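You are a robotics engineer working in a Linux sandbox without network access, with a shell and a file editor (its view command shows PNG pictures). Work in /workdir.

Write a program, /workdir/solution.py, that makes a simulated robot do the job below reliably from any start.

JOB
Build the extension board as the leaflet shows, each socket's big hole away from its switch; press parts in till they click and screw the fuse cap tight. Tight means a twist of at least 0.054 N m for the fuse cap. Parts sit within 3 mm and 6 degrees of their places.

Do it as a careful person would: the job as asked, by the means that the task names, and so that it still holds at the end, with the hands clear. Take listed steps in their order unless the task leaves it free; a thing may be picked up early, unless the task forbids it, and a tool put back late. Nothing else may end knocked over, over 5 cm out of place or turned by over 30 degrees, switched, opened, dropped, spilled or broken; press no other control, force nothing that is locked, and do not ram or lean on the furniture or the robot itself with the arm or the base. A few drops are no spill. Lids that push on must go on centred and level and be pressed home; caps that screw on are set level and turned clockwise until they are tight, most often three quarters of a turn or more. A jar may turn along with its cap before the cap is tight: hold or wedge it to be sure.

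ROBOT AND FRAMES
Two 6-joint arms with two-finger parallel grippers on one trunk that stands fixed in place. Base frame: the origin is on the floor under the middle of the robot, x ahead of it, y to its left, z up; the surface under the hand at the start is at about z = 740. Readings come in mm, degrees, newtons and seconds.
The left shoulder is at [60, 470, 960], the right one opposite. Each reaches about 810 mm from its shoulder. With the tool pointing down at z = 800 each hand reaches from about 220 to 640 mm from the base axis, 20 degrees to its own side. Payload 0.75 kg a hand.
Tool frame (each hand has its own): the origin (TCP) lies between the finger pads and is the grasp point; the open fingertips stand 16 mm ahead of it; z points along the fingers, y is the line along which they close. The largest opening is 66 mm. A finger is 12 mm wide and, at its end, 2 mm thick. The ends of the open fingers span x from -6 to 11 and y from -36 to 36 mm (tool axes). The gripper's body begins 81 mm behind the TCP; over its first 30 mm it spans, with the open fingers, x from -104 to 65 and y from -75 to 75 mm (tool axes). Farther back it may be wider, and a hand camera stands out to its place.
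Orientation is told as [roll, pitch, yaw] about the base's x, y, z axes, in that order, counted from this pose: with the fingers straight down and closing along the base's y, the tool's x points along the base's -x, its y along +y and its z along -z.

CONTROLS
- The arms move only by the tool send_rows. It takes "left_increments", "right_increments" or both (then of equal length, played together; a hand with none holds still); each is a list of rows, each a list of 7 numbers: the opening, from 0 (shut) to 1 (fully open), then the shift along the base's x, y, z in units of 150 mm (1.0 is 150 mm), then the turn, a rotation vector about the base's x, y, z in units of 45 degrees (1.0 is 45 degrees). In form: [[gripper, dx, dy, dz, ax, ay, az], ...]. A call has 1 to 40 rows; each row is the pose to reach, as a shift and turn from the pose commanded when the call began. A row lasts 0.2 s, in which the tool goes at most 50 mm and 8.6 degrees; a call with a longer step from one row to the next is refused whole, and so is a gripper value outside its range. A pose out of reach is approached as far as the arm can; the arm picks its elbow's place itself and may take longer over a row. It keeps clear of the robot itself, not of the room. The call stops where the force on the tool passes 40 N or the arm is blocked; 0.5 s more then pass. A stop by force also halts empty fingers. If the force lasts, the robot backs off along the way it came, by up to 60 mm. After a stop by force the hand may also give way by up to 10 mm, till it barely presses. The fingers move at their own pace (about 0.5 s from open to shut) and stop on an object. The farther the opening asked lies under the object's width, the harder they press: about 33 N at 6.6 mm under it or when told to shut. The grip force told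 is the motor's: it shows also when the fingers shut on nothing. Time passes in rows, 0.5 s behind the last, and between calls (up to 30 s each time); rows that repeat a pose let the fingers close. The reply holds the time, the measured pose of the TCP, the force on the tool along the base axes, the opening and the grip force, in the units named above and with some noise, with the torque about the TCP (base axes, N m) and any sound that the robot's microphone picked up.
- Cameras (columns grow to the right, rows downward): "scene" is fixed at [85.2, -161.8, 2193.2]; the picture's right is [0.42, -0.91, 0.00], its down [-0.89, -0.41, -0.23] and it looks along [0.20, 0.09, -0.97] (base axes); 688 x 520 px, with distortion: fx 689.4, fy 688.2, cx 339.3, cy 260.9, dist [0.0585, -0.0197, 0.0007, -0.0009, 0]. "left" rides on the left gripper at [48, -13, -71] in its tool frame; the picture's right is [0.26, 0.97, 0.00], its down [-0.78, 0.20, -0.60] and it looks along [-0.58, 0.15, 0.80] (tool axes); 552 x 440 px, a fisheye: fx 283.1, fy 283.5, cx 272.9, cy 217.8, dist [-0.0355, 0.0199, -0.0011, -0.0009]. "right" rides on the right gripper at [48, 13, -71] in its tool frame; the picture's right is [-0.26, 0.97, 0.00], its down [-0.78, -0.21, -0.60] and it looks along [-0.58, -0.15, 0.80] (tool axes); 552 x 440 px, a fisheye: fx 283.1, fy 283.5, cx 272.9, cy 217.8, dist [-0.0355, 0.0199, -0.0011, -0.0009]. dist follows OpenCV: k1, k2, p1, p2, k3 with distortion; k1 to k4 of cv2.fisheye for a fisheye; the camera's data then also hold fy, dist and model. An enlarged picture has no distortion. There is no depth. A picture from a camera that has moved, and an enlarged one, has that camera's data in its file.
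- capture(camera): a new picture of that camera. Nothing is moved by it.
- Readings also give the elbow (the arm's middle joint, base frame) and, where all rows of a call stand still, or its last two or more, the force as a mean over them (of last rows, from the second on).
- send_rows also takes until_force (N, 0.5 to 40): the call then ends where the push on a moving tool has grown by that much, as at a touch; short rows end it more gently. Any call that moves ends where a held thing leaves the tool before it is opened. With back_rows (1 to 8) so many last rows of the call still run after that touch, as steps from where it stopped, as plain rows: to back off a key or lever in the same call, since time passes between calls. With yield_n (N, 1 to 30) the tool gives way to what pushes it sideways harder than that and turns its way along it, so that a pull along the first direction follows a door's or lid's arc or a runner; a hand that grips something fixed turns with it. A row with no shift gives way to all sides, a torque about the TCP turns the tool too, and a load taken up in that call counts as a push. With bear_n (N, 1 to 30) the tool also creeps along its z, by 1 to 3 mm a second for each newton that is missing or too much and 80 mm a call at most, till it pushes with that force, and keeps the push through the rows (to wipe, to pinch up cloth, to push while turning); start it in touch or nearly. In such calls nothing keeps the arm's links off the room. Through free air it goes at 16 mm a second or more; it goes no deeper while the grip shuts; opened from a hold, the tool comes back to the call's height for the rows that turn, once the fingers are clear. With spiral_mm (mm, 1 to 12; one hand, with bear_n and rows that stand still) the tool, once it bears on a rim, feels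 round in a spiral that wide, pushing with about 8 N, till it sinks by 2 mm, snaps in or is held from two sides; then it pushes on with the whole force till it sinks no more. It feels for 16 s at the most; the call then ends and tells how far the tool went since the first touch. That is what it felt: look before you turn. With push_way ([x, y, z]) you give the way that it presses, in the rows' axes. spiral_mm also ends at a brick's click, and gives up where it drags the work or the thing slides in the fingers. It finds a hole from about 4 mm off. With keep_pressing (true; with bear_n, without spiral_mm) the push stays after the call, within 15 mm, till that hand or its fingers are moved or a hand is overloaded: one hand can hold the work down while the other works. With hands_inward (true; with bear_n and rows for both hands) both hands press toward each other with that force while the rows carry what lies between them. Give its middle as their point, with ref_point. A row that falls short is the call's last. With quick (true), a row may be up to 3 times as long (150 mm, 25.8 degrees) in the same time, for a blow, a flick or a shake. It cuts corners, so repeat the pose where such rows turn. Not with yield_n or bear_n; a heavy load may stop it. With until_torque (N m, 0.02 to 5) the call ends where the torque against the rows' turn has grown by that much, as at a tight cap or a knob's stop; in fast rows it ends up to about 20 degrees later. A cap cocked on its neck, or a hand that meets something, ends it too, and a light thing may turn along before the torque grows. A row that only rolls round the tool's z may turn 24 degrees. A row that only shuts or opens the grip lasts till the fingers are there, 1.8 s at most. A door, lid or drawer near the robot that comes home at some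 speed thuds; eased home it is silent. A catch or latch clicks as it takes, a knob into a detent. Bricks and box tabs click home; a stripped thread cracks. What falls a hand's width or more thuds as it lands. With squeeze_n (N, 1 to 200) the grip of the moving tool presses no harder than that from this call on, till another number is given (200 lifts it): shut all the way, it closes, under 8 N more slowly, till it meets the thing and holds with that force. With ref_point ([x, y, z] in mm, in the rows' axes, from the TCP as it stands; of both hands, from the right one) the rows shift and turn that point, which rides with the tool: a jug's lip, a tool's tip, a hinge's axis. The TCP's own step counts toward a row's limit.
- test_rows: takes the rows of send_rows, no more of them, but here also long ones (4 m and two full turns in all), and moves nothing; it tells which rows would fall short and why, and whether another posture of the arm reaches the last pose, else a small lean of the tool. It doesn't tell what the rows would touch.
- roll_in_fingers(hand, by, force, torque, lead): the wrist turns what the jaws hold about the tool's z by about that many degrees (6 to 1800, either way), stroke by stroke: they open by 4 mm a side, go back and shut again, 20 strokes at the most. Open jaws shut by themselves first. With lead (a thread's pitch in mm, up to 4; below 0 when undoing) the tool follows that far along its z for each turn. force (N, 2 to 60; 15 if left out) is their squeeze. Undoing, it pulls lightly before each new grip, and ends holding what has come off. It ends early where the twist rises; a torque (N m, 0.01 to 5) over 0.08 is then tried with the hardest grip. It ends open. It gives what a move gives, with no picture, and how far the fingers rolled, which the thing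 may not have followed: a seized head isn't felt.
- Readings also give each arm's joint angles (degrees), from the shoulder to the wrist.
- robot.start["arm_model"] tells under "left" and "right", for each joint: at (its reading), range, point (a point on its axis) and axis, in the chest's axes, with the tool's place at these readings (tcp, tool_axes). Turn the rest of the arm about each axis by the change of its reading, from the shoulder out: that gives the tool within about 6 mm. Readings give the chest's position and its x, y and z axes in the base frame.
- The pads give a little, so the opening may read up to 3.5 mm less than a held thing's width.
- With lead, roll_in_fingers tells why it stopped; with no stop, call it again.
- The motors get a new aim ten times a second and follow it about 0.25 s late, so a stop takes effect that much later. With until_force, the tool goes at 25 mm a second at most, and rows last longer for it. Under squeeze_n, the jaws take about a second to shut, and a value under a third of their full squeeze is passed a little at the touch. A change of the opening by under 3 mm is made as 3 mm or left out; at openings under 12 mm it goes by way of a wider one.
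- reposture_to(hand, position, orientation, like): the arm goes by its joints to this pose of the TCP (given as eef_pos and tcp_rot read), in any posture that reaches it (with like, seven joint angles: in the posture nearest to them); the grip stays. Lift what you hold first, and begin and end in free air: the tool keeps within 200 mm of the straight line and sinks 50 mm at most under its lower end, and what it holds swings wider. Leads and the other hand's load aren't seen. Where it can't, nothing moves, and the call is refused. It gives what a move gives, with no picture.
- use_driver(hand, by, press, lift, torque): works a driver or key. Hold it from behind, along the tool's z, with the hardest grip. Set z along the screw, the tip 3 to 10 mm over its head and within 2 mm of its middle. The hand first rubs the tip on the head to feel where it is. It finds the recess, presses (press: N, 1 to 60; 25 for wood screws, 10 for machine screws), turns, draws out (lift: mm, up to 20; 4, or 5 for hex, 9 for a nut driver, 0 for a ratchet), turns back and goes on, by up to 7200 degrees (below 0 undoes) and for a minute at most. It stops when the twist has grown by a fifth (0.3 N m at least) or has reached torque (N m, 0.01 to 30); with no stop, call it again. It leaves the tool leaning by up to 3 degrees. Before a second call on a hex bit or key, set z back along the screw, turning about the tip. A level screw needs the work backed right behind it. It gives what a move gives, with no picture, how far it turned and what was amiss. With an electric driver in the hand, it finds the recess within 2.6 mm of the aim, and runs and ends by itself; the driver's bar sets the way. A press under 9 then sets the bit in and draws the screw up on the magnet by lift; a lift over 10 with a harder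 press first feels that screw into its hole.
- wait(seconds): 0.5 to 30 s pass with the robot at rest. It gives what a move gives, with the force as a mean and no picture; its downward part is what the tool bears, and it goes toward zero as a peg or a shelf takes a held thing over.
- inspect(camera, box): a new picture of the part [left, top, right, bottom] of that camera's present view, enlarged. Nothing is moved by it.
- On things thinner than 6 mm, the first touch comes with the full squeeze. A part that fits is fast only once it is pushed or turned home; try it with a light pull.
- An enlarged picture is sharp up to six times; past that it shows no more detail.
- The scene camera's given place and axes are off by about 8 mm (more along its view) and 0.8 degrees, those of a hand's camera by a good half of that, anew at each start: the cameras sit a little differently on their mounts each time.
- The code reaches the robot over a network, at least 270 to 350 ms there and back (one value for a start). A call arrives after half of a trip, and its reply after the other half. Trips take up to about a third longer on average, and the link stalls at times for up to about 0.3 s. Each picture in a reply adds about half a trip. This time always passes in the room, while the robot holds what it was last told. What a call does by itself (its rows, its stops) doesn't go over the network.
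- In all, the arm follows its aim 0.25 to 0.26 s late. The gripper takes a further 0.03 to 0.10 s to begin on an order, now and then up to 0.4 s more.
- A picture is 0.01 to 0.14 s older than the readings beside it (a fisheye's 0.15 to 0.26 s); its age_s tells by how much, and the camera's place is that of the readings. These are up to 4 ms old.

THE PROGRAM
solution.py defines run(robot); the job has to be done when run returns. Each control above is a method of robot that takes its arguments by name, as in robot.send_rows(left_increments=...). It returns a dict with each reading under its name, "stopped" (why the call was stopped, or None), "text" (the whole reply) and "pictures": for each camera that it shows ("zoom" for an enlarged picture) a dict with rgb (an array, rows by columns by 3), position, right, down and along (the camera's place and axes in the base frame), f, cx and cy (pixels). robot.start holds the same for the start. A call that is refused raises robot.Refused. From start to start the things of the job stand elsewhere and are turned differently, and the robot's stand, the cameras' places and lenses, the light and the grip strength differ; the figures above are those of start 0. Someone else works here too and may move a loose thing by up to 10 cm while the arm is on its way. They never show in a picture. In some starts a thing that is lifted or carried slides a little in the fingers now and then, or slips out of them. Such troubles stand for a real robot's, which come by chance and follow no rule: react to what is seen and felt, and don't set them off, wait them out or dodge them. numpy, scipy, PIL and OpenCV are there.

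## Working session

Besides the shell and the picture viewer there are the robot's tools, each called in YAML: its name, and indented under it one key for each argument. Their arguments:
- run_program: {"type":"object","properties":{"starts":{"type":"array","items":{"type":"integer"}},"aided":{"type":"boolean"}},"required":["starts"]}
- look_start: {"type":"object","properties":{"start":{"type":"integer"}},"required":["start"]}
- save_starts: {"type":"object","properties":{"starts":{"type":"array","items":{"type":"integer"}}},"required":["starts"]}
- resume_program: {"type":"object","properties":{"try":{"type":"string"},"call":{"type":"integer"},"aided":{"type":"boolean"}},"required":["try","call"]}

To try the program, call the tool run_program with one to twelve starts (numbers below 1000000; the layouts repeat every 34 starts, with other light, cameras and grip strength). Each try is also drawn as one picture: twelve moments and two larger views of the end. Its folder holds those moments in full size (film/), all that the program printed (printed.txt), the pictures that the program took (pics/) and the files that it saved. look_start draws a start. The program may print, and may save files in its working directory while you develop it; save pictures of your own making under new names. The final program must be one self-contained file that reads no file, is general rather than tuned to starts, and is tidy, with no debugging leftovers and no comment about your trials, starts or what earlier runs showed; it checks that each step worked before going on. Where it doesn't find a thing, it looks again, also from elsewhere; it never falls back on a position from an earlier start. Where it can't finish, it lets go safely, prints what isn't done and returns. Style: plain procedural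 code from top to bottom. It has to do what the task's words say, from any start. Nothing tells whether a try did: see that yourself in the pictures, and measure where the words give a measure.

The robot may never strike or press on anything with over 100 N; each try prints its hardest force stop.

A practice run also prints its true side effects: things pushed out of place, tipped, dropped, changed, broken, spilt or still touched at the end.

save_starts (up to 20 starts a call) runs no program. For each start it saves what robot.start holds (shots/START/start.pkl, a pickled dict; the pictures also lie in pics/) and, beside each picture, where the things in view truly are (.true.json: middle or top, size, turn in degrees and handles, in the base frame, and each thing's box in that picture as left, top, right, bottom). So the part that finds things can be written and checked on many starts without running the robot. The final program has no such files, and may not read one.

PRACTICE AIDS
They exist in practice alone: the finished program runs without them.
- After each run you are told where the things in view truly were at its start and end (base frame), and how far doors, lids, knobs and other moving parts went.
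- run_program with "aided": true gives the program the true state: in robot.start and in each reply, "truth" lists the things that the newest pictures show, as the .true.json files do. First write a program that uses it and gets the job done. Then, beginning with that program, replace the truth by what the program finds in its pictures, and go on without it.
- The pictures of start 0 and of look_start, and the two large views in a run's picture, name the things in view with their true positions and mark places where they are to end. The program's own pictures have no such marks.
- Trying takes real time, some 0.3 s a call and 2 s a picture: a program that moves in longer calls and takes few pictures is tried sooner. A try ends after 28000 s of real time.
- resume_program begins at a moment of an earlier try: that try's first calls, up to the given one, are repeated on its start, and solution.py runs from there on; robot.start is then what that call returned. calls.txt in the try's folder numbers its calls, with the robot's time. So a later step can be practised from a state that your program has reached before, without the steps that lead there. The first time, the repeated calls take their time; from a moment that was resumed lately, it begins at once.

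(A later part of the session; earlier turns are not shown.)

```bash
cd /workdir; cat src/30_arms.py src/55_moving.py
```

```text
# ---------------------------------------------------------------- the arms
# Joint angles are those that the motors read. An arm's calibration turns them into true poses.
# The joints are soft, so a motor's aim has to lead the joint by its friction, sag and load.

SHOULDERS = {"left": np.array([60.0, 470.0, 960.0]), "right": np.array([60.0, -470.0, 960.0])}
CAMERA_PLACES = {"left": (48, -12.7, -71), "right": (48, 12.7, -71)}
UPPER_ARM = np.array([59.55, 0.0, 300.0])
FOREARM, WRIST = 300.0, 199.8
DOWN = np.diag([-1.0, 1.0, -1.0])
LOWEST = np.array([-165.0, -25.0, 20.0, -130.0, 16.0, -166.0])
HIGHEST = np.array([165.0, 71.5, 165.0, 130.0, 119.0, 166.0])
STIFFNESS = np.array([43.0, 265.0, 227.0, 10.0, 37.0, 10.0])
FULL_OPENING = 66.0


def forward(hand, q):
    R = rz(q[..., 0]) @ ry(q[..., 1])
    p = SHOULDERS[hand] + R @ UPPER_ARM
    R = R @ ry(q[..., 2])
    p = p + R[..., 2] * FOREARM
    R = R @ rz(q[..., 3]) @ ry(q[..., 4]) @ rz(q[..., 5])
    return pose(R, p + R[..., 2] * WRIST)


def backward(hand, T):
    """The joint angles for a pose, with the elbow up; the arm is stretched if it is too far."""
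    wrist = T[..., :3, 3] - T[..., :3, 2] * WRIST - SHOULDERS[hand]
    upper, crank = np.hypot(UPPER_ARM[0], UPPER_ARM[2]), np.arctan2(UPPER_ARM[0], UPPER_ARM[2])
    cosine = np.clip(((wrist ** 2).sum(-1) - upper ** 2 - FOREARM ** 2) / (2 * upper * FOREARM), -1, 1)
    bend = np.arccos(cosine)
    lean = (np.arctan2(np.hypot(wrist[..., 0], wrist[..., 1]), wrist[..., 2]) - crank
            - np.arctan2(FOREARM * np.sin(bend), upper + FOREARM * cosine))
    q = [heading(wrist), lean / DEG, (bend + crank) / DEG]
    M = ry(-q[1] - q[2]) @ rz(-q[0]) @ T[..., :3, :3]
    return np.stack(q + [heading(M[..., 2]), np.arccos(np.clip(M[..., 2, 2], -1, 1)) / DEG,
                         heading(M[..., 2, :2] * (-1, 1))], -1)


def leeway(q):
    """How far the joint angles lie within their ranges."""
    return np.minimum(q - LOWEST, HIGHEST - q).min(-1)


def true_pose(arm, q):
    return arm["foot"] @ forward(arm["hand"], q + arm["offsets"])


def tool_pose(arm):
    return true_pose(arm, arm["joints"])


def held_pose(arm):
    return tool_pose(arm) @ arm["in hand"]


def joints_for(arm, T):
    return backward(arm["hand"], inv(arm["foot"]) @ T) - arm["offsets"]


def lag(q, way):
    """By how much the aims lead the joints while these move this way (-1 to 1 for each)."""
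    load = 0.84 * np.sin((q[1] + 11) * DEG) + 0.62 * np.sin((q[1] + q[2]) * DEG)
    load += 0.07 * (ry(q[1] + q[2]) @ rz(q[3]) @ ry(q[4]))[0, 2]
    friction = np.array([0.15, 0.15 + 0.6 * abs(load), 0.36, 0.17, 0.21, 0.1])
    return np.array([0, -0.03 - load, -0.42, 0, 0, 0]) + friction * way


def strain(arm, q, point, force):
    """By how much the aims lead the joints while this point of the tool pushes with a force."""
    local = apply(inv(true_pose(arm, q)), point)
    motion = (apply(true_pose(arm, q + np.eye(6) * 0.01), local[None])[:, 0] - point) / (10 * DEG)
    return motion @ force / STIFFNESS / DEG


def given_pose(picture):
    axes = np.array([picture["right"], picture["down"], picture["along"]]).T
    return pose(Rotation.from_matrix(axes).as_matrix(), picture["position"])


def read_pose(reply, hand):
    roll, pitch, yaw = reply[hand + "_tcp_rot"]
    return pose(rz(yaw) @ ry(pitch) @ rx(roll) @ DOWN, reply[hand + "_eef_pos"])


def take_readings(world, reply):
    for hand, arm in world["arms"].items():
        arm["joints"] = backward(hand, read_pose(reply, hand))
        arm["opening"] = reply[hand + "_opening"]
        arm["force"] = np.array(reply[hand + "_wrist_force"])
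    return reply


def new_arm(start, hand):
    """The camera's given place is shifted against the tool's reading, by the same amount in all postures."""
    lens, read = start["pictures"][hand], read_pose(start, hand)
    camera = pose((inv(read) @ given_pose(lens))[:3, :3], CAMERA_PLACES[hand])
    return {"hand": hand, "offsets": np.zeros(6), "foot": np.eye(4), "lens error": np.eye(4), "lens": lens,
            "camera": camera, "camera shift": (given_pose(lens) - read @ camera)[:3, 3],
            "bias": np.zeros(6), "grip": FULL_OPENING, "held": None, "clicks": 0}


def reposture(world, arm, q):
    """Goes to joint angles through free air. Afterwards the commanded pose is known again."""
    T = forward(arm["hand"], q)
    sign = -1 if arm["hand"] == "left" else 1
    reply = world["robot"].reposture_to(
        hand=arm["hand"], position=T[:3, 3].tolist(),
        orientation=Rotation.from_matrix(T[:3, :3] @ DOWN).as_euler("xyz", degrees=True).tolist(),
        like=[float(angle) for angle in (sign * q[0], q[1], 0, q[2], sign * q[3], q[4], sign * q[5])])
    arm.update(aim=q, target=q, way=np.zeros(6), unsure=False)
    return take_readings(world, reply)


def play(world, arm, aims, **options):
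    """Sends the motors through these aims, one to a row or more where the step is long."""
    hand = arm["hand"]
    path = [arm["aim"]]
    for q in aims:
        count = 1
        while True:
            steps = np.linspace(path[-1], q, count + 1)
            poses = forward(hand, steps)
            twists = [twist_to(A, B) for A, B in zip(poses, poses[1:])]
            longest = max(max(norm(twist[:3]) / 46, norm(twist[3:]) / 8.2) for twist in twists)
            if longest <= 1:
                break
            count = max(count + 1, int(count * longest))
        path += list(steps[1:])
    for first in range(0, len(path) - 1, 40):
        poses = forward(hand, np.array(path[first:first + 41]))
        rows = [[arm["grip"] / FULL_OPENING, *(twist_to(poses[0], T) / np.repeat((150, 45), 3)).tolist()]
                for T in poses[1:]]
        reply = take_readings(world, world["robot"].send_rows(**{hand + "_increments": rows}, **options))
        arm["aim"] = path[first + len(rows)]
        arm["clicks"] += reply["text"].count("snap")
        if reply["stopped"] or "out of reach" in reply["text"]:
            arm.update(aim=arm["joints"], target=arm["joints"], way=np.zeros(6), unsure=True)
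            break
    return reply


# ---------------------------------------------------------------- moving

PARKED = {hand: backward(hand, pose(rz(-side * 97) @ DOWN, (30, side * 235, 1010)))
          for hand, side in zip(HANDS, (1, -1))}
ASIDE = {hand: backward(hand, pose(rz(side * 20) @ DOWN, (330, side * 520, 1050)))
         for hand, side in zip(HANDS, (1, -1))}
HOVER, HANDS_APART = 50.0, 80.0
MOST_BIAS = np.array([0.5, 0.6, 0.9, 1.0, 1.0, 1.0])


def follow(world, arm, path, extra=0.0, pressing=False, **options):
    """Takes the joints through a path, leading each by its friction; extra is added to the aims."""
    aims = []
    for q in path:
        arm["way"] = np.clip(arm["way"] + (q - arm["target"]) / 0.1, -1, 1)
        arm["target"] = q
        aims.append(q + lag(q, arm["way"]) + arm["bias"])
    reply = play(world, arm, np.array(aims) + extra, **options)
    if arm["held"] and (arm["opening"] < arm["held width"] / 2 or "left the tool" in reply["text"]):
        thing = arm["held"]
        thing["pose"], thing["state"], arm["held"] = held_pose(arm), "dropped", None
        raise Setback(f"the {thing['kind']} has slipped out of the fingers")
    if (reply["stopped"] or "out of reach" in reply["text"]) and not pressing:
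        raise Setback(f"the {arm['hand']} arm was stopped: {reply['stopped'] or 'out of reach'}")
    return reply


def take_bearings(world, arm):
    """After a stop the commanded pose is only roughly known. This settles it; the hand must be in free air."""
    if arm["unsure"]:
        with contextlib.suppress(world["robot"].Refused):
            reposture(world, arm, np.clip(arm["joints"] + lag(arm["joints"], 0), LOWEST, HIGHEST))


def resample(arm, corners, step, ease=0):
    """Joint angles along a path with corners, about so many mm apart, the first and last steps shorter."""
    lengths = [0]
    for a, b in zip(corners, corners[1:]):
        tips = apply(true_pose(arm, np.linspace(a, b, 9)), np.zeros((1, 3)))[:, 0]
        turned = max(norm(twist_to(true_pose(arm, a), true_pose(arm, b))[3:]), 0.7 * np.abs(b - a).max())
        lengths.append(lengths[-1] + max(np.linalg.norm(np.diff(tips, axis=0), axis=1).sum(), 6 * turned, 0.01))
    count = int(np.ceil(lengths[-1] / step)) + ease
    speeds = np.minimum(np.minimum(np.arange(count) + 1, count - np.arange(count)), ease + 1)
    stations = np.cumsum(speeds) / speeds.sum() * lengths[-1]
    return np.stack([np.interp(stations, lengths, column) for column in np.array(corners).T], 1)


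def drawn_in(arm, q, up, inward):
    T = shifted(true_pose(arm, q), UP * up - rz(q[0])[:, 0] * inward)
    wanted = joints_for(arm, T)
    wanted[3:] = q[3:] + np.clip(wrap(wanted[3:] - q[3:]), -20, 20)
    return np.clip(wanted, LOWEST + 2, HIGHEST - 2)


def travel(world, arm, goal):
    """Goes to joint angles by the lowest way round that keeps well clear of everything."""
    take_bearings(world, arm)
    maps, points, start = relief(world), hand_points(arm), arm["target"]
    routes = []
    for up, inward in ((0, 0), (30, 0), (70, 20), (120, 50), (90, 120), (170, 140), (150, 230)):
        corners = [start, drawn_in(arm, start, up, inward), drawn_in(arm, goal, up, inward), goal]
        if inward > 40:
            corners[1:-1] = [drawn_in(arm, start, 40, 10), *corners[1:-1], drawn_in(arm, goal, 40, 10)]
        gaps = clearances(maps, true_pose(arm, resample(arm, corners, 8)), points)
        routes.append((np.sum(gaps[2] < 20) + 20 * np.sum(gaps[1] < 8), len(routes), corners))
        if routes[-1][0] == 0:
            break
    arm["bias"] = np.zeros(6)
    return follow(world, arm, resample(arm, min(routes)[2], 40, ease=2))


def straight(arm, T, step):
    """Joint angles along the straight line to a pose, with short steps at both ends."""
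    start = true_pose(arm, arm["target"])
    twist = twist_to(start, T)
    count = int(np.ceil(max(norm(twist[:3]), 6 * norm(twist[3:])) / step)) + 2
    shares = (1 - np.cos(np.arange(1, count + 1) / count * np.pi)) / 2
    return np.clip(joints_for(arm, np.array([nudged(start, twist * share) for share in shares])), LOWEST, HIGHEST)


def glide(world, arm, T, step=10.0, **options):
    return follow(world, arm, straight(arm, T, step), **options)


def relax(world, arm):
    """Aims where the joints are, so that the hand no longer strains against what it touches."""
    arm["target"], arm["way"] = arm["joints"], np.zeros(6)
    follow(world, arm, [arm["target"]], pressing=True)


def rise(world, arm, height=HOVER):
    T = raised(true_pose(arm, arm["target"]), height)
    if glide(world, arm, T, pressing=True)["stopped"]:
        glide(world, arm, T)
    take_bearings(world, arm)


def miss(arm, T, points):
    """How far these points of the tool lie to the side of where they would be at T."""
    return np.linalg.norm((apply(tool_pose(arm), points) - apply(T, points))[:, :2], axis=1).max()


def arrive(world, arm, T, points, tolerance):
    """Comes down onto a pose, each joint moving as it will in the descent, and learns what is amiss."""
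    q = joints_for(arm, T)
    run_up = joints_for(arm, raised(T, 8)) - q
    run_up = np.where(run_up < 0, -1, 1) * np.maximum(np.abs(run_up), 0.4)
    for _ in range(5):
        follow(world, arm, q + run_up * np.array([1, 1, 1, 0.75, 0.5, 0.3, 0.15, 0.05, 0])[:, None])
        if miss(arm, T, points) < tolerance and abs(tool_pose(arm)[2, 3] - T[2, 3]) < 2 * tolerance:
            return True
        arm["bias"] = np.clip(arm["bias"] + 0.8 * (q - arm["joints"]), -MOST_BIAS, MOST_BIAS)
        tolerance *= 1.15
    return False


def sink(world, arm, T, point):
    """Goes straight down till a point of the tool is as low as at T or is held up, and learns what is amiss."""
    for share in (0.75, 1, 1):
        aimed = true_pose(arm, arm["target"])
        left, allowed = (apply(P, point)[2] - apply(T, point)[2] for P in (tool_pose(arm), raised(aimed, 2.5)))
        step = min(left * share, allowed)
        if step < 0.6:
            break
        follow(world, arm, np.linspace(arm["target"], joints_for(arm, raised(aimed, -step)), int(step / 2) + 2)[1:])
    q = joints_for(arm, T)
    arm["bias"], arm["target"] = arm["bias"] + arm["target"] - q, q


def set_grip(world, arm, opening, **options):
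    arm["grip"] = float(np.clip(opening, 0, FULL_OPENING))
    return follow(world, arm, [arm["target"]] * 3, **options)


def is_parked(arm):
    return norm(arm["target"] - PARKED[arm["hand"]]) < 10


def park(world, but=None):
    for hand, arm in world["arms"].items():
        if arm is not but and not is_parked(arm):
            travel(world, arm, PARKED[hand])


ATTITUDES = np.array([rz(way) @ ry(tilt) @ rz(roll - way) @ DOWN for tilt in (0, 15, 30, 45, 60)
                      for way in range(0, 360 if tilt else 1, 20) for roll in range(0, 360, 20)])


def viewpoints(arm, maps, target, distance):
    """Joint angles from which the hand's camera sees a point past the fingers, and each one's line of sight."""
    eye = arm["camera"][:3, 3]
    sight = (np.array([0, 0, 90]) - eye) / norm((0, 0, 90) - eye)
    poses = pose(ATTITUDES, target - ATTITUDES @ (eye + sight * distance))
    q = joints_for(arm, poses)
    fine = np.flatnonzero((leeway(q) > 4) & (poses[:, 0, 3] - WRIST * poses[:, 0, 2] > 150))
    fine = fine[clearances(maps[2:], poses[fine], hand_points(arm))[0] > 25]
    return q[fine], ATTITUDES[fine] @ sight


def share_in_sight(arm, tools, points):
    """For each pose of the tool, the share of these points that neither fingers nor held part hide from its camera."""
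    lens = {"f": 100, "centre": np.array([130, 90]), "pose": arm["camera"]}
    hiding = [(solid(finger_faces(arm["opening"])), np.eye(4))]
    hiding += [(MODELS[arm["held"]["kind"]], arm["in hand"])] if arm["held"] else []
    free = np.pad(draw(lens, hiding, (0, 0, 260, 180))[1] == 0, 1)
    pixels = np.clip(project(lens, apply(inv(tools), points))[0] + 1, 0, (261, 181)).astype(int)
    return free[pixels[..., 1], pixels[..., 0]].mean(1)


def bring_camera(world, points, distance, sights=(-UP,)):
    """Brings an empty hand to where it sees these points, about along one of these lines; None if none can."""
    maps, choices = relief(world), []
    for arm in [arm for arm in world["arms"].values() if not arm["held"]]:
        for far in (distance, distance + 70):
            q, lines = viewpoints(arm, maps, np.mean(points, 0), far)
            costs = np.arccos(np.minimum((lines @ np.transpose(sights)).max(1), 1)) / DEG + (far - distance) / 4
            costs += 12 * is_parked(arm) - 60 * share_in_sight(arm, true_pose(arm, q), points)
            choices += [(costs.min(), arm, q[costs.argmin()])] if len(q) else []
    if not choices:
        return None
    _, arm, q = min(choices, key=lambda choice: choice[0])
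    park(world, but=arm)
    travel(world, arm, q)
    return arm
```

```bash
cd /workdir; cat src/75_handling.py src/90_main.py
```

```text
# ---------------------------------------------------------------- looking closely, picking up, putting down

def neighbours(world, thing, reach=200):
    return [(MODELS[other["kind"]], other["pose"]) for other in world["things"]
            if other is not thing and other["kind"] != "fuse" and other["state"] in STANDING
            and norm(centre_of(other) - centre_of(thing)) < reach]


def about(T, point, shift, turn, axes=np.eye(3)):
    """Covariance of the pose T from doubts that are told at a point and in axes of their own."""
    L = lever(T[:3, 3] - point) @ np.kron(np.eye(2), axes)
    return L @ spread(shift, turn) @ L.T


def right_way_round(picture, T):
    """The cap's ends have the same outline. The one that faces the camera is its mouth if its middle is darker."""
    height, sight = bounds("cap")[1][2], picture["pose"][:3, 3] - apply(T, middle("cap"))
    flipped = T @ pose(ry(180), UP * height)
    top_first, mouth_first = (T, flipped) if T[:3, 2] @ sight > 0 else (flipped, T)
    if angle_between(top_first[:3, 2], sight) > 68:
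        return T
    rings = project(picture, apply(top_first, [level(circle(diameter), height) for diameter in (6, 17)]))[0]
    bore, rim = np.median(sample(picture["smooth"], rings), (1, 2))
    trace("bore", round(bore / rim, 2))
    return mouth_first if bore < 0.8 * rim else top_first


def ways_up(kind, T, propped):
    """Groups of guesses at how a part lies, to be tried in turn: a rail may also have rolled over."""
    if kind not in RAIL_PLACES:
        return [lookalikes(kind, T)]
    centre, rolls = pose(p=middle(kind)), np.arange(0, 360, 30) if propped else np.array([0, 100.3, -100.3, 180])
    guesses = T @ centre @ pose(rx(rolls - heading(T[2, [2, 1]]))) @ inv(centre)
    if not propped:
        heights = apply(np.array([T, *guesses]), MODELS[kind]["points"])[..., 2].min(1)
        guesses = raised(guesses, heights[0] - heights[1:])
    return guesses[:1], guesses[1:]


def look_at(world, arm, thing):
    """The pose of a loose thing as this hand sees it, or None. The fuse's block stands for the fuse."""
    if thing.get("block"):
        seen = look_at(world, arm, thing["block"])
        thing["block"].update({"state": "gone"} if seen is None else {"pose": seen})
        return None if seen is None else seen @ FUSE_IN_BLOCK
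    kind, T = thing["kind"], thing["pose"]
    picture = hand_picture(world, arm, surroundings(kind, T, 20))
    others = [fingers(arm), *neighbours(world, thing)]
    size, propped = np.ptp(bounds(kind), axis=0), thing.get("propped")
    depth, swings = 1.5, (0.6, 0.6, min(7, 360 / size.max()))
    if propped:
        depth, swings = 4 if kind in LONG else 1.5, np.minimum(7, 360 / np.maximum(np.roll(size, 1), np.roll(size, 2)))

    def best_fit(guesses, doubt):
        fits = [locate(picture, MODELS[kind], guess, about(guess, apply(guess, middle(kind)), (doubt, doubt, depth),
                                                           swings, rz(heading(guess[:3, 0]))), others)
                for guess in guesses]
        fits = borne(relief(world, [thing])[0], kind, fits) if propped else fits
        return next(iter(sifted(picture, MODELS[kind], fits, others)), None)

    for guesses in ways_up(kind, T, propped):
        fit = best_fit(guesses, 6)
        if fit and kind in LONG and (norm(twist_to(T, fit["pose"])[:3]) > 8 or fit["score"] < 0.75):
            along = best_fit([fit["pose"] @ at(x, 0, 0) for x in range(-104, 105, 13)], 4)
            fit = along if along and along["merit"] > fit["merit"] + 0.08 else fit
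        if fit and fit["score"] > 0.52:
            break
    trace("look", kind, fit and round(fit["score"], 2), fit and twist_to(T, fit["pose"]), picture=picture, fits=[fit])
    enough = 0.66 if kind in RAIL_PLACES else 0.5 if kind in ("frame", "lamp", "cap") else 0.58
    enough -= 0.15 * thing.get("proven", 0)
    if not fit or fit["score"] < enough:
        return None
    return right_way_round(picture, fit["pose"]) if kind == "cap" else fit["pose"]


def look_in_hand(arm, picture, others=()):
    """Finds how the part lies between the fingers: as before, as it was taken, or else after a slide."""
    kind, tool, others = arm["held"]["kind"], tool_pose(arm), [fingers(arm), *others]
    edges = model_edges(picture, MODELS[kind], held_pose(arm), others)
    fits = [(edges and judge(picture, edges, held_pose(arm)), 0.07)]
    for T, shift, swing, bonus in ((tool @ inv(arm["grasp"]), 1.1, 1, 0), (held_pose(arm), 4, 6, -0.06)):
        covariance = about(T, apply(tool, (2, 0, 11)), (shift, 0.8, shift), (0.7, swing, 0.7), tool[:3, :3])
        fits.append((locate(picture, MODELS[kind], T, covariance, others, good=0.9), bonus))
    enough = max([50] + [0.7 * len(fit["matched"]) for fit, _ in fits if fit])
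    merits = [fit["score"] * min(1, len(fit["matched"]) / enough) + bonus if fit else 0 for fit, bonus in fits]
    fit = fits[np.argmax(merits)][0]
    trace("in hand", kind, np.array(merits), fit and twist_to(inv(arm["grasp"]), inv(tool) @ fit["pose"]), picture=picture, fits=[fit])
    if max(merits) > 0.6:
        arm["in hand"] = inv(tool) @ fit["pose"]
    return max(merits) > 0.5


def shut_on(world, move, lying):
    """Shuts the fingers on a part that has this pose, and notes how they hold it."""
    arm, thing, T = move["arm"], move["thing"], lying @ move["grasp"]
    set_grip(world, arm, 0, squeeze_n=200)
    trace("shut", arm["opening"], move["width"], twist_to(T, tool_pose(arm)), arm["force"])
    if not -4 < arm["opening"] - move["width"] < (4 if move["final"] else 9):
        set_grip(world, arm, max(arm["opening"], move["width"]) + 8)
        if thing.get("block"):
            thing["state"] = "dropped"
        raise Setback(f"the fingers haven't shut on the {thing['kind']}")
    grasp = move["grasp"] @ nudged(np.eye(4), twist_to(np.eye(4), inv(T) @ tool_pose(arm)) * (1, 0, 1, 0, 1, 0))
    arm.update({"held": thing, "grasp": grasp, "in hand": inv(grasp), "held width": arm["opening"],
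                "taken from": lying})
    thing.update(state="held", block=None, propped=False, proven=False)


def pick_up(world, move, seen):
    arm, kind = move["arm"], move["thing"]["kind"]
    lying = seen @ inv(move["thing"]["pose"]) @ move["from"]
    T = lying @ move["grasp"]
    arrive(world, arm, raised(T, 18), np.array([(0, 0, 12)]), 1.0)
    glide(world, arm, T, 4)
    trace("at grasp", twist_to(T, tool_pose(arm)), arm["force"])
    if tool_pose(arm)[2, 3] - T[2, 3] > 4:
        raise Setback(f"the fingers don't get down round the {kind}")
    shut_on(world, move, lying)
    glide(world, arm, raised(T, HOVER))
    look_in_hand(arm, hand_picture(world, arm, surroundings(kind, held_pose(arm), 8), 1000))


def hand_over(world, giver):
    """Passes a rail that has rolled over to the other hand, which takes it a quarter turn nearer to its back."""
    move = plan_hand_over(world, giver)
    taker, back = move["arm"], pose(p=-HANDS_APART * UP)
    travel(world, giver, joints_for(giver, move["from"] @ inv(giver["in hand"])))
    look_in_hand(giver, hand_picture(world, giver, surroundings(move["thing"]["kind"], held_pose(giver), 10)))
    lying, taker["grip"] = held_pose(giver), move["width"] + 22
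    T = lying @ move["grasp"]
    travel(world, taker, joints_for(taker, T @ back))
    try:
        glide(world, taker, T @ pose(p=-25 * UP))
        arrive(world, taker, T @ pose(p=-25 * UP), np.array([(0, 0, 12)]), 1.0)
        glide(world, taker, T, 4)
        shut_on(world, move, lying)
        let_go(world, giver, 11)
    finally:
        empty = taker if giver["held"] else giver
        glide(world, empty, true_pose(empty, empty["target"]) @ back)
        travel(world, empty, PARKED[empty["hand"]])
    if rolled_over(move):
        hand_over(world, taker)
    else:
        put_aside(world, taker)


def let_go(world, arm, spare):
    arm["held"] = None
    set_grip(world, arm, arm["opening"] + 2 * spare + 2)


def put_down(world, arm, target):
    thing = arm["held"]
    travel(world, arm, joints_for(arm, raised(target @ inv(arm["in hand"]), HOVER)))
    look_in_hand(arm, hand_picture(world, arm, surroundings(thing["kind"], held_pose(arm), 10)))
    T = target @ inv(arm["in hand"])
    glide(world, arm, raised(T, 8))
    glide(world, arm, raised(T, -2), 3)
    trace("put down", twist_to(T, tool_pose(arm)), arm["force"])
    relax(world, arm)
    thing.update(state="loose", pose=target)
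    let_go(world, arm, 5)
    rise(world, arm)


def put_aside(world, arm):
    """Puts the held part down wherever the hand can do that best, or else where it was taken from."""
    thing, maps = arm["held"], relief(world)
    poses = [T for spot in stopovers(world, maps, thing["kind"], 300, usual_rests(thing["kind"]))
             for T in equivalents(thing["kind"], spot)]
    poses = np.array([arm["taken from"], *poses])
    costs = tool_costs(arm, maps, poses @ inv(arm["in hand"]), np.full(len(poses), arm["opening"] + 12))
    put_down(world, arm, poses[(costs + 3 * (poses[:, 2, 2] < 0.9)).argmin()])


def reach_for(world, move):
    """Picks a part up as planned; False if it lies so differently that the move has to be planned anew."""
    arm, thing = move["arm"], move["thing"]
    trace("plan", thing["kind"], arm["hand"], move["final"], round(move["cost"], 1), move["width"], round(move["opening"]), move["from"][:3, 3], move["to"][:3, 3], "tilts", [round(angle_between(-(move[end] @ move["grasp"])[:3, 2], UP)) for end in ("from", "to")])
    park(world, but=arm)
    arm["grip"] = move["opening"]
    travel(world, arm, joints_for(arm, raised(move["from"] @ move["grasp"], HOVER)))
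    seen = look_at(world, arm, thing)
    if seen is None:
        thing["state"] = "loose" if thing.get("block") else "dropped" if thing.get("proven") else "gone"
        raise Setback(f"the {thing['kind']} isn't where it was")
    change = twist_to(thing["pose"], seen)
    if norm(change[3:]) > 25 or norm(change[:3]) > 12:
        thing["pose"] = seen
        return False
    pick_up(world, move, seen)
    return True


def fetch(world, kind, goal):
    """Gets a part of this kind into a hand that can bring it to the goal; gives its last move."""
    things = things_of(world, kind)
    if not things:
        raise Setback(f"no {kind} is to be found")
    things = [thing for thing in things if thing.get("propped")] or things
    for _ in range(8):
        move = next_move(world, things, goal)
        things = [move["thing"]] if move else things
        for thing in things:
            thing["doubted"] = True
        if move is None:
            raise Setback(f"no hand can get at the {kind}")
        if reach_for(world, move):
            if move["final"]:
                return move
            if rolled_over(move):
                hand_over(world, move["arm"])
            else:
                put_down(world, move["arm"], move["to"])
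    raise Setback(f"the {kind} doesn't come into a good grip")


def bring_nearer(world):
    """Moves the parts that the board would shut off as it grows."""
    for thing in [thing for thing in world["things"] if thing["kind"] in GRIPS and not thing.get("block")]:
        for _ in range(2):
            later = relief(finished(world, thing["kind"]), [thing])
            if thing["kind"] in LONG or options(world, later, thing["kind"], [thing["pose"]], 5)[0].min() < 5.5:
                break
            move = next_move(world, [thing])
            if move and reach_for(world, move):
                put_down(world, move["arm"], move["to"])


# ---------------------------------------------------------------- the job

def get_ready(world):
    """Maps the table and calibrates both arms."""
    for postures in (PARKED, ASIDE):
        for hand, arm in world["arms"].items():
            reposture(world, arm, postures[hand])
        try:
            survey(world, scene_view(world))
            break
        except Setback as setback:
            print(f"Looking again: {setback}.")
    else:
        raise Setback("the board and the leaflet aren't to be found")
    trace([(t["kind"], round(t["merit"], 2)) for t in world["things"]])
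    for arm in world["arms"].values():
        if not persist(world, calibrate, arm):
            raise Setback(f"the {arm['hand']} arm can't be calibrated")
    world["room"] = room_heights(world)
    persist(world, remap)
    persist(world, bring_nearer)


def follow_cover(world, place):
    """Only in its place can a cover lie as low as that on the board. It then shows where the board has got to."""
    for cover in things_of(world, "cover"):
        error = twist_to(world["board"]["pose"] @ place, cover["pose"])
        if norm(error[:2]) < 40 and abs(error[2]) < 6.5 and abs(error[5]) < 30:
            move_board(world, nudged(world["board"]["pose"], error * (1, 1, 0, 0, 0, 1)))


def part_in(world, kind, place):
    """The part that is in this place already, be it put in or fallen in; None if there is none."""
    if kind == "cover":
        follow_cover(world, place)
    board = world["board"]["pose"]
    for thing in things_of(world, kind, STANDING):
        if thing["state"] == "seated" and norm((thing["place"] - place)[:3, 3]) < 1:
            return thing
        for T in equivalents(kind, thing["pose"]) if thing["state"] == "loose" else ():
            error = twist_to(board @ place, T)
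            if norm(error[:2]) < 2 and error[2] < FEET[kind]["guide"] - 2 and norm(error[3:]) < 9:
                thing.update(state="seated", place=place, pose=board @ place, height=max(error[2], 0), clicked=False)
                return thing
    return None


def fit_part(world, kind, place):
    """Does one step of the leaflet, going on from wherever an earlier attempt has left it."""
    thing = part_in(world, kind, place)
    if thing is None:
        arm = next((arm for arm in world["arms"].values() if arm["held"]), None)
        if arm is None:
            move = fetch(world, kind, raised(world["board"]["pose"] @ place, release_height(kind)))
            arm = move["arm"]
            arm["place"] = pose((inv(world["board"]["pose"]) @ move["to"])[:3, :3], place[:3, 3])
        thing = insert(world, arm, arm["place"])
        if kind != "cap" and is_home(world, arm, thing):
            return
    if kind == "cap":
        return screw_tight(world, thing)
    for offset in (22, -30, 74) if kind in LONG else (0, 0):
        if thing["clicked"] or is_home(world, press_with_fingertips(world, thing, offset), thing):
            return
    raise Setback(f"the {kind} doesn't go home")


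def clear_hands(world, keep=()):
    """Lifts the hands off the work and puts down what they hold, but for these kinds."""
    for arm in world["arms"].values():
        if not arm["held"] and arm["grip"] == 0 and arm["opening"] > 3:
            set_grip(world, arm, arm["opening"] + 8)
        if tool_pose(arm)[2, 3] < TABLE + 110:
            rise(world, arm)
        if arm["held"] and arm["held"]["kind"] not in keep:
            put_aside(world, arm)


def withdraw(world):
    clear_hands(world)
    park(world)


def persist(world, step, *arguments):
    """True once the step is done. After a setback, or a fit that breaks down, the map is renewed."""
    for attempt in range(8):
        try:
            if attempt:
                clear_hands(world, keep=["fuse"])
                remap(world)
            step(world, *arguments)
            return True
        except (Setback, ValueError, world["robot"].Refused) as setback:
            print(f"Setback: {setback}.")
    return False


def run(robot):
    robot = Counted(robot)
    world = {"robot": robot, "arms": {hand: new_arm(robot.start, hand) for hand in HANDS}, "moves": 0}
    TRACE["world"] = world
    take_readings(world, robot.start)
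    try:
        get_ready(world)
    except (Setback, robot.Refused) as setback:
        print(f"Nothing is done: {setback}.")
        return
    checkpoint(world, "cal")
    build(world, 0)


def build(world, first):
    for number, (kind, place) in list(enumerate(STEPS))[first:]:
        world["step"] = number
        trace("=====", number, kind)
        if not persist(world, fit_part, kind, place):
            print("Not done:", ", ".join(kind for kind, _ in STEPS[number:]) + ".")
            break
        checkpoint(world, "done%d" % number)
    else:
        print("The extension board is built and its fuse cap is tight.")
    if not persist(world, withdraw):
        print("The hands aren't parked.")
```

```bash
cd /workdir; cat src/80_inserting.py
```

```text
# ---------------------------------------------------------------- putting parts in
# A part is tilted so that one corner of its foot dips into the hole, with room to spare. The corner is
# then moved against the hole's walls, and the part is righted as it goes down along them. The frame and
# the cover are guided over too short a way for that, so they are lined up closely and lowered level.

STEPS = [(name, at(20, y, 6)) for name, (y, _) in RAIL_PLACES.items()]
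STEPS += [("surge guard", at(-108, 0, 6)), ("frame", at(0, 0, 29)), ("charger", at(-106, 24, 24))]
STEPS += [("socket", at(x, 24, 24)) for x in COLUMNS] + [("switch", at(x, -30, 24)) for x in COLUMNS]
STEPS += [("holder", at(-113, -30, 24)), ("lamp", at(-86, -30, 24)), ("cover", at(0, 0, 40))]
STEPS += [("fuse", at(-113, -30, 40)), ("cap", at(-113, -30, 52))]
# Each kind's foot: its size and its tilts along x and y; the room that its corner is given; and how far
# under the rim it lies when dipped, when fully worked in and when seated. The cap goes over its neck, so
# its foot is that neck and its room lies outward.
FEET = {kind: dict(zip(("size", "tilts", "spare", "dip", "depth", "guide"), map(np.array, values)))
        for kinds, *values in (
            (RAIL_PLACES, (200, 12), (2.3, 23), (4.5, 2.8), 4.3, 8, 7),
            (["surge guard"], (24, 40), (17, 10), 2.8, 3.8, 6, 5.5),
            (["frame"], (260, 104), (0, 0), 0, 0, 4.5, 5),
            (["charger"], (18, 40), (24, 11), 2.8, 4.7, 13, 16),
            (["socket"], (36, 40), (12, 11), 2.8, 4.7, 13, 16),
            (["switch"], (18, 25), (24, 18), 2.8, 4.5, 13, 16),
            (["holder"], (14, 14), (24, 24), 2.0, 3.6, 13, 16),
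            (["lamp"], (10, 10), (24, 24), 1.8, 3.0, 13, 16),
            (["cover"], (240, 93), (0, 0), 0, 0, 3.5, 12),
            (["fuse"], (6, 6), (24, 24), 1.2, 2.2, 13, 20),
            (["cap"], (13, 13), (10, 10), -1.2, 1.6, 4, 8))
        for kind in kinds}


def look_at_board(world, arm, picture, place, doubt, but=None):
    T = world["board"]["pose"]
    others = [fingers(arm)] + ([(MODELS[arm["held"]["kind"]], held_pose(arm))] if arm["held"] else [])
    others += [(MODELS[but["kind"]], but["pose"])] if but else []
    covariance = about(T, apply(T, place[:3, 3]), (doubt, doubt, 1.0), (0.3, 0.3, doubt / 3))
    fit = locate(picture, board_model(world, but), T, covariance, others)
    trace("board", fit and round(fit["score"], 2), fit and twist_to(T @ place, fit["pose"] @ place), picture=picture, fits=[fit])
    if not fit or fit["score"] < 0.3:
        raise Setback("the board isn't where it was")
    move_board(world, fit["pose"])


def line_up(world, arm, place, doubt):
    """Finds both the held part and the board in a picture."""
    kind = arm["held"]["kind"]
    low, high = bounds(kind)
    rim = frame_points(low[0] - 45, high[0] + 45, low[1] - 45, high[1] + 45, FEET[kind]["guide"], 30)
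    picture = hand_picture(world, arm, np.vstack([surroundings(kind, held_pose(arm), 6),
                                                  apply(world["board"]["pose"] @ place, rim)]))
    look_in_hand(arm, picture, [(board_model(world), world["board"]["pose"])])
    look_at_board(world, arm, picture, place, doubt)


def hover_over(world, arm, place):
    """Lines the held part up from above its place. A long part hides too much, so it is held aside for that."""
    kind, board = arm["held"]["kind"], world["board"]["pose"]
    above = raised(board @ place @ inv(arm["in hand"]), HOVER + release_height(kind))
    if kind in LONG:
        shifts = np.array(list(itertools.product(range(-120, 121, 40), range(-120, 121, 40), (10, 40, 70))))
        tools, rim = shifted(above, shifts), frame_points(-134, 134, -56, 56, 34, 10)
        fine = (leeway(joints_for(arm, tools)) > 3) & (clearances(relief(world)[2:], tools, hand_points(arm))[0] > 20)
        merits = np.sqrt(share_in_sight(arm, tools, apply(board, rim[np.abs(rim[:, 0]) > 90])))
        merits += 2 * fine - np.linalg.norm(shifts, axis=1) / 800
        trace("aside", shifts[merits.argmax()], merits.max())
        travel(world, arm, joints_for(arm, tools[merits.argmax()] if fine.any() else above))
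        line_up(world, arm, place, 4)
    travel(world, arm, joints_for(arm, above))
    if kind not in LONG:
        line_up(world, arm, place, 4)


def corners_of(kind):
    """The ways in which the foot of a part can lead: toward its corners, or all round."""
    if kind in ROUND:
        return list(rz(np.arange(0, 360, 45))[:, :2, 0])
    return list(np.array([(1, 1), (-1, 1), (-1, -1), (1, -1)]))


def dipped(kind, corner, sideways, depth, tilt):
    """The pose, from its seat, of a tilted part whose corner lies so far beyond its place and under the rim."""
    foot = FEET[kind]
    angles, point = foot["tilts"] * corner * tilt, np.r_[corner * foot["size"] / 2, 0]
    shift = np.r_[corner * sideways, foot["guide"] - depth]
    return pose(rot((-angles[1], angles[0], 0)), point + shift) @ pose(p=-point)


def tilted_poses(kind):
    """For each corner, the poses from its seat in which a part leans most on its way in."""
    return np.array([[dipped(kind, corner, 0, 4, tilt) for tilt in ((1, 1), (kind not in LONG, 1))]
                     for corner in corners_of(kind)])


def best_corner(world, arm, place, tried):
    """The corner with which the hand has most room, and that rather pushes the board back than away."""
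    kind, seat = arm["held"]["kind"], world["board"]["pose"] @ place
    maps, corners = relief(world), corners_of(kind)
    tools = seat @ tilted_poses(kind) @ inv(arm["in hand"])
    room, tools = leeway(joints_for(arm, tools)).min(1), tools[:, 0]
    q, final = joints_for(arm, tools), joints_for(arm, seat @ inv(arm["in hand"]))
    tips = clearances(maps[:1], tools, opened(TIP_POINTS, arm["opening"]))[0]
    points = np.vstack([opened(ROOT_POINTS, arm["opening"]), BODY_POINTS])
    body = clearances(maps[1:2], tools, points)[0]
    drift = seat[:2, :2].T @ (world["board"]["pose"] - world["home"])[:2, 3]
    eye = apply(tools, arm["camera"][None, :3, 3])[:, 0] - tools[:, :3, 3]
    costs = (np.abs(q - final).max(1) / 15 + np.maximum(8 - room, 0) * 3 + np.maximum(1 - tips, 0)
             + np.maximum(6 - body, 0) * 3 + 50 * near_stand(arm, q, points)
             + np.array(corners) @ (drift * FEET[kind]["spare"]) / 25
             + np.maximum(0.65 - eye[:, 2] / np.linalg.norm(eye, axis=1), 0) * 12
             + [2 * sum(np.array_equal(corner, other) for other in tried) for corner in corners])
    trace("corners", costs, room.round(), tips.round(), body.round())
    if room[costs.argmin()] < 0:
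        raise Setback(f"the arm can't tilt the {kind} into its place")
    return corners[costs.argmin()]


def height_left(world, arm, place):
    """How far the highest corner of the held part's foot stands above its seat."""
    foot = level(rectangle(*FEET[arm["held"]["kind"]]["size"]), 0)
    return apply(inv(world["board"]["pose"] @ place) @ held_pose(arm), foot)[:, 2].max()


def lower_in(world, arm, place):
    """Takes the held plate level down into its place, from where it has come to rest just above it."""
    foot = FEET[arm["held"]["kind"]]

    def tool(depth):
        return raised(world["board"]["pose"] @ place, foot["guide"] - depth) @ inv(arm["in hand"])

    glide(world, arm, tool(-9), 15)
    line_up(world, arm, place, 2)
    arrive(world, arm, tool(-3.5), apply(arm["in hand"], [(-100, 0, 0), (100, 0, 0)]), 0.7)
    trace("above", off(world, arm, place))
    sink(world, arm, tool(foot["depth"]), arm["in hand"][:3, 3])
    trace("lowered", off(world, arm, place))


def work_in(world, arm, place, corner):
    """Takes the held part from above its hole down into it, with this corner leading."""
    kind = arm["held"]["kind"]
    size, _, spare, dip, depth, guide = FEET[kind].values()
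    long, over_fuse = kind in LONG, 13 * (kind == "cap")
    entry = -0.45 if kind in ROUND else -1

    def tool(sideways, depth, tilt):
        seat = world["board"]["pose"] @ place
        return seat @ dipped(kind, corner, sideways * spare, depth, tilt) @ inv(arm["in hand"])

    glide(world, arm, tool(entry, -8 - over_fuse, 1), 15)
    if not long:
        line_up(world, arm, place, 2)
    point = apply(arm["in hand"], np.r_[corner * size / 2, 0])
    arrive(world, arm, tool(entry, -3 - over_fuse, 1), np.array([point, arm["in hand"][:3, 3]]), 1.0)
    trace("above", corner, cstate(world, arm, place, corner))
    sink(world, arm, tool(entry, dip, 1), point)
    trace("dipped", cstate(world, arm, place, corner), arm["force"])
    # A stage: sideways in x and y (in spares), depth, tilt along x and y, push along x and y, and its rows.
    # The board gives way to the push, so the part keeps on moving to stay in touch with the walls.
    righted = min(depth, 2 * dip + 1)
    stages = [(entry, entry, dip, 1, 1, 0, 0, 0)]
    if long:
        stages += [(0.6, -1, dip + 0.5, 1, 1, 1, 0, 4), (0.9, -1, dip + 0.5, 0, 1, 1, 0, 4)]
    stages += [(1.0 if long else 0.7, 0.7, dip + 1, not long, 1, 1, 1, 4),
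               (1.1 if long else 0.9, 1.0, (dip + 1 + righted) / 2, (not long) / 2, 0.5, 1, 1, 4),
               (1.2, 1.2, righted, 0, 0, 1, 1, 4), (0, 0, depth, 0, 0, 0, 0, 3)]
    for a, b in zip(stages, stages[1:]):
        rows = np.linspace(a, b, b[-1] + 1)[1:]
        tools = np.array([tool(row[:2], row[2], row[3:5]) for row in rows])
        path = joints_for(arm, tools)
        pushes = (rows[:, 5:7] * corner * np.copysign(0.4, spare)) @ (world["board"]["pose"] @ place)[:3, :2].T
        strains = [strain(arm, q, apply(true_pose(arm, q), point), push) for q, push in zip(path, pushes)]
        follow(world, arm, path, strains)
        trace("stage", cstate(world, arm, place, corner), arm["force"])
        if apply(tool_pose(arm), point)[2] - apply(tools[-1], point)[2] > 4.5:
            break
    relax(world, arm)


def has_entered(world, arm, place):
    """True if the held part is seen over its seat, with all of its foot under the rim."""
    line_up(world, arm, place, 3)
    kind = arm["held"]["kind"]
    least = 1 if kind == "cap" else min(0.4 * min(FEET[kind]["depth"], FEET[kind]["guide"]), 3)
    trace("in?", round(height_left(world, arm, place), 1), off(world, arm, place))
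    return (FEET[kind]["guide"] - height_left(world, arm, place) > least
            and norm((held_pose(arm) - world["board"]["pose"] @ place)[:2, 3]) < 3.5)


def press(world, arm, point, forces):
    """Pushes down at a point, harder each time, till something clicks."""
    push, before, clicks = strain(arm, arm["target"], point, -UP), 0, arm["clicks"]
    for force in forces:
        ramp = np.r_[np.linspace(before, force, 5)[1:], force]
        reply, before = follow(world, arm, [arm["target"]] * 5, np.outer(ramp, push), pressing=True), force
        trace("press", force, twist_to(true_pose(arm, arm["target"]), tool_pose(arm)), arm["force"])
        if arm["clicks"] > clicks or reply["stopped"]:
            break
    follow(world, arm, [arm["target"]] * 2, pressing=True)


def press_with_fingertips(world, thing, offset):
    """Presses on a part, this far along it from its middle, with the shut fingers of the better placed hand."""
    kind, arms = thing["kind"], list(world["arms"].values())
    spot = apply(thing["place"], (offset, -7 if kind in PLATES else 0, bounds(kind)[1][2]))
    maps, point = relief(world), apply(world["board"]["pose"], spot)
    tools = pose(ATTITUDES, point - ATTITUDES @ FINGERTIP)
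    costs = np.array([tool_costs(arm, maps, raised(tools, 6), np.zeros(len(tools)), True) for arm in arms])
    if not np.isfinite(costs.min()):
        raise Setback(f"no hand can press on the {kind}")
    arm, T = arms[costs.min(1).argmin()], tools[costs.min(0).argmin()]
    park(world, but=arm)
    arm["grip"], clicks = 0, arm["clicks"]
    travel(world, arm, joints_for(arm, raised(T, 40)))
    picture = hand_picture(world, arm, box_corners(point - 70, point + (70, 70, 0)))
    look_at_board(world, arm, picture, pose(p=spot), 4, thing)
    T = shifted(T, apply(world["board"]["pose"], spot) - point)
    arrive(world, arm, raised(T, 4 + thing["height"]), FINGERTIP[None], 1.2)
    glide(world, arm, T, 3)
    forces = (8,) if kind == "fuse" else (12, 20) if kind in RAIL_PLACES else (12, 20, 27, 34, 41, 48)
    press(world, arm, apply(T, FINGERTIP), forces)
    thing["clicked"] = arm["clicks"] > clicks
    arm["grip"] = 0
    rise(world, arm)
    return arm


def look_at_seat(world, arm, thing):
    """Notes how high a part that was let go stands above its seat. Outside its hole it is loose again."""
    kind, place, guide = thing["kind"], thing["place"], FEET[thing["kind"]]["guide"]
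    if kind in LONG:
        sights = [world["board"]["pose"][:3, :3] @ rx(slant) @ -UP for slant in (40, -40)]
        arm = bring_camera(world, surroundings(kind, thing["pose"], 0), 230, sights) or arm
    picture = hand_picture(world, arm, surroundings(kind, thing["pose"], 35))
    look_at_board(world, arm, picture, place, 4, thing)
    others = [fingers(arm), (board_model(world, thing), world["board"]["pose"])]
    swing = min(12, 600 / np.ptp(bounds(kind), axis=0).max())
    inside, outside = (locate(picture, MODELS[kind], raised(thing["pose"], height), covariance, others, good=0.9)
                       for height, covariance in ((1, spread((0.3, 0.3, guide / 3), (1, 1, swing / 12))),
                                                  (guide, spread((5, 5, 2), swing))))
    scores = [fit["score"] if fit else 0 for fit in (inside, outside)]
    trace("seat", kind, np.array(scores), [twist_to(np.eye(4), inv(thing["pose"]) @ fit["pose"]) for fit in (inside, outside) if fit], picture=picture, fits=[inside])
    if max(scores) < 0.4:
        thing.update(state="gone", pose=raised(thing["pose"], guide), propped=True)
        raise Setback(f"the {kind} isn't at its place")
    T = outside["pose"] if scores[1] > scores[0] + (0.25 if kind in RAIL_PLACES else 0.1) else inside["pose"]
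    thing["height"] = apply(inv(thing["pose"]) @ T, level(rectangle(*FEET[kind]["size"]), 0))[:, 2].max()
    if thing["height"] > (4 if kind in RAIL_PLACES else guide - 1):
        thing.update(state="loose", pose=T, propped=True)
        raise Setback(f"the {kind} lies outside its place")


def is_home(world, arm, thing):
    """The rails and the fuse only rest in their seats; all other parts click."""
    if thing["clicked"]:
        return True
    look_at_seat(world, arm, thing)
    return thing["kind"] in (*RAIL_PLACES, "fuse") and thing["height"] < (4 if thing["kind"] == "fuse" else 2)


def release_height(kind):
    """How far above its seat a part is let go, where the fingers can't follow it all the way."""
    return float(FEET[kind]["guide"] - FEET[kind]["depth"] + 1.5) if kind in ("cover", "fuse", "cap") else 0.0


def insert(world, arm, place):
    """Brings the held part into its place, presses it as far as the grip allows, and lets it go."""
    thing, tried, clicks = arm["held"], [], arm["clicks"]
    kind = thing["kind"]
    park(world, but=arm)
    for attempt in range(5):
        hover_over(world, arm, place)
        slide = twist_to(inv(arm["grasp"]), arm["in hand"])
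        if kind not in ("fuse", *RAIL_PLACES) and (norm(slide[3:]) > 10 or slide[2] > 3 or norm(slide[:3]) > 6):
            raise Setback(f"the {kind} has slid in the fingers")
        if not attempt: checkpoint(world, "above%d" % world["step"])
        if kind in PLATES:
            lower_in(world, arm, place)
        else:
            tried.append(best_corner(world, arm, place, tried))
            work_in(world, arm, place, tried[-1])
        if has_entered(world, arm, place):
            break
        rise(world, arm, 8 + FEET[kind]["guide"] + 13 * (kind == "cap"))
    else:
        raise Setback(f"the {kind} doesn't go in")
    trace("TRIES", kind, attempt + 1)
    if kind == "cap":
        turn_cap(world, arm, clear_turn(world, arm, arm["target"])[1])
    elif not release_height(kind) and arm["clicks"] == clicks:
        glide(world, arm, raised(true_pose(arm, arm["target"]), -max(height_left(world, arm, place) - 1, 0)), 3)
        if arm["clicks"] == clicks:
            press(world, arm, apply(world["board"]["pose"] @ place, middle(kind)),
                  (12,) if kind in RAIL_PLACES else (12, 20, 27))
    thing.update(state="seated", place=place, pose=world["board"]["pose"] @ place, height=0.0,
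                 clicked=arm["clicks"] > clicks)
    let_go(world, arm, 9 if kind == "cap" else 2.5)
    thing["clicked"] = arm["clicks"] > clicks
    rise(world, arm)
    return thing
```

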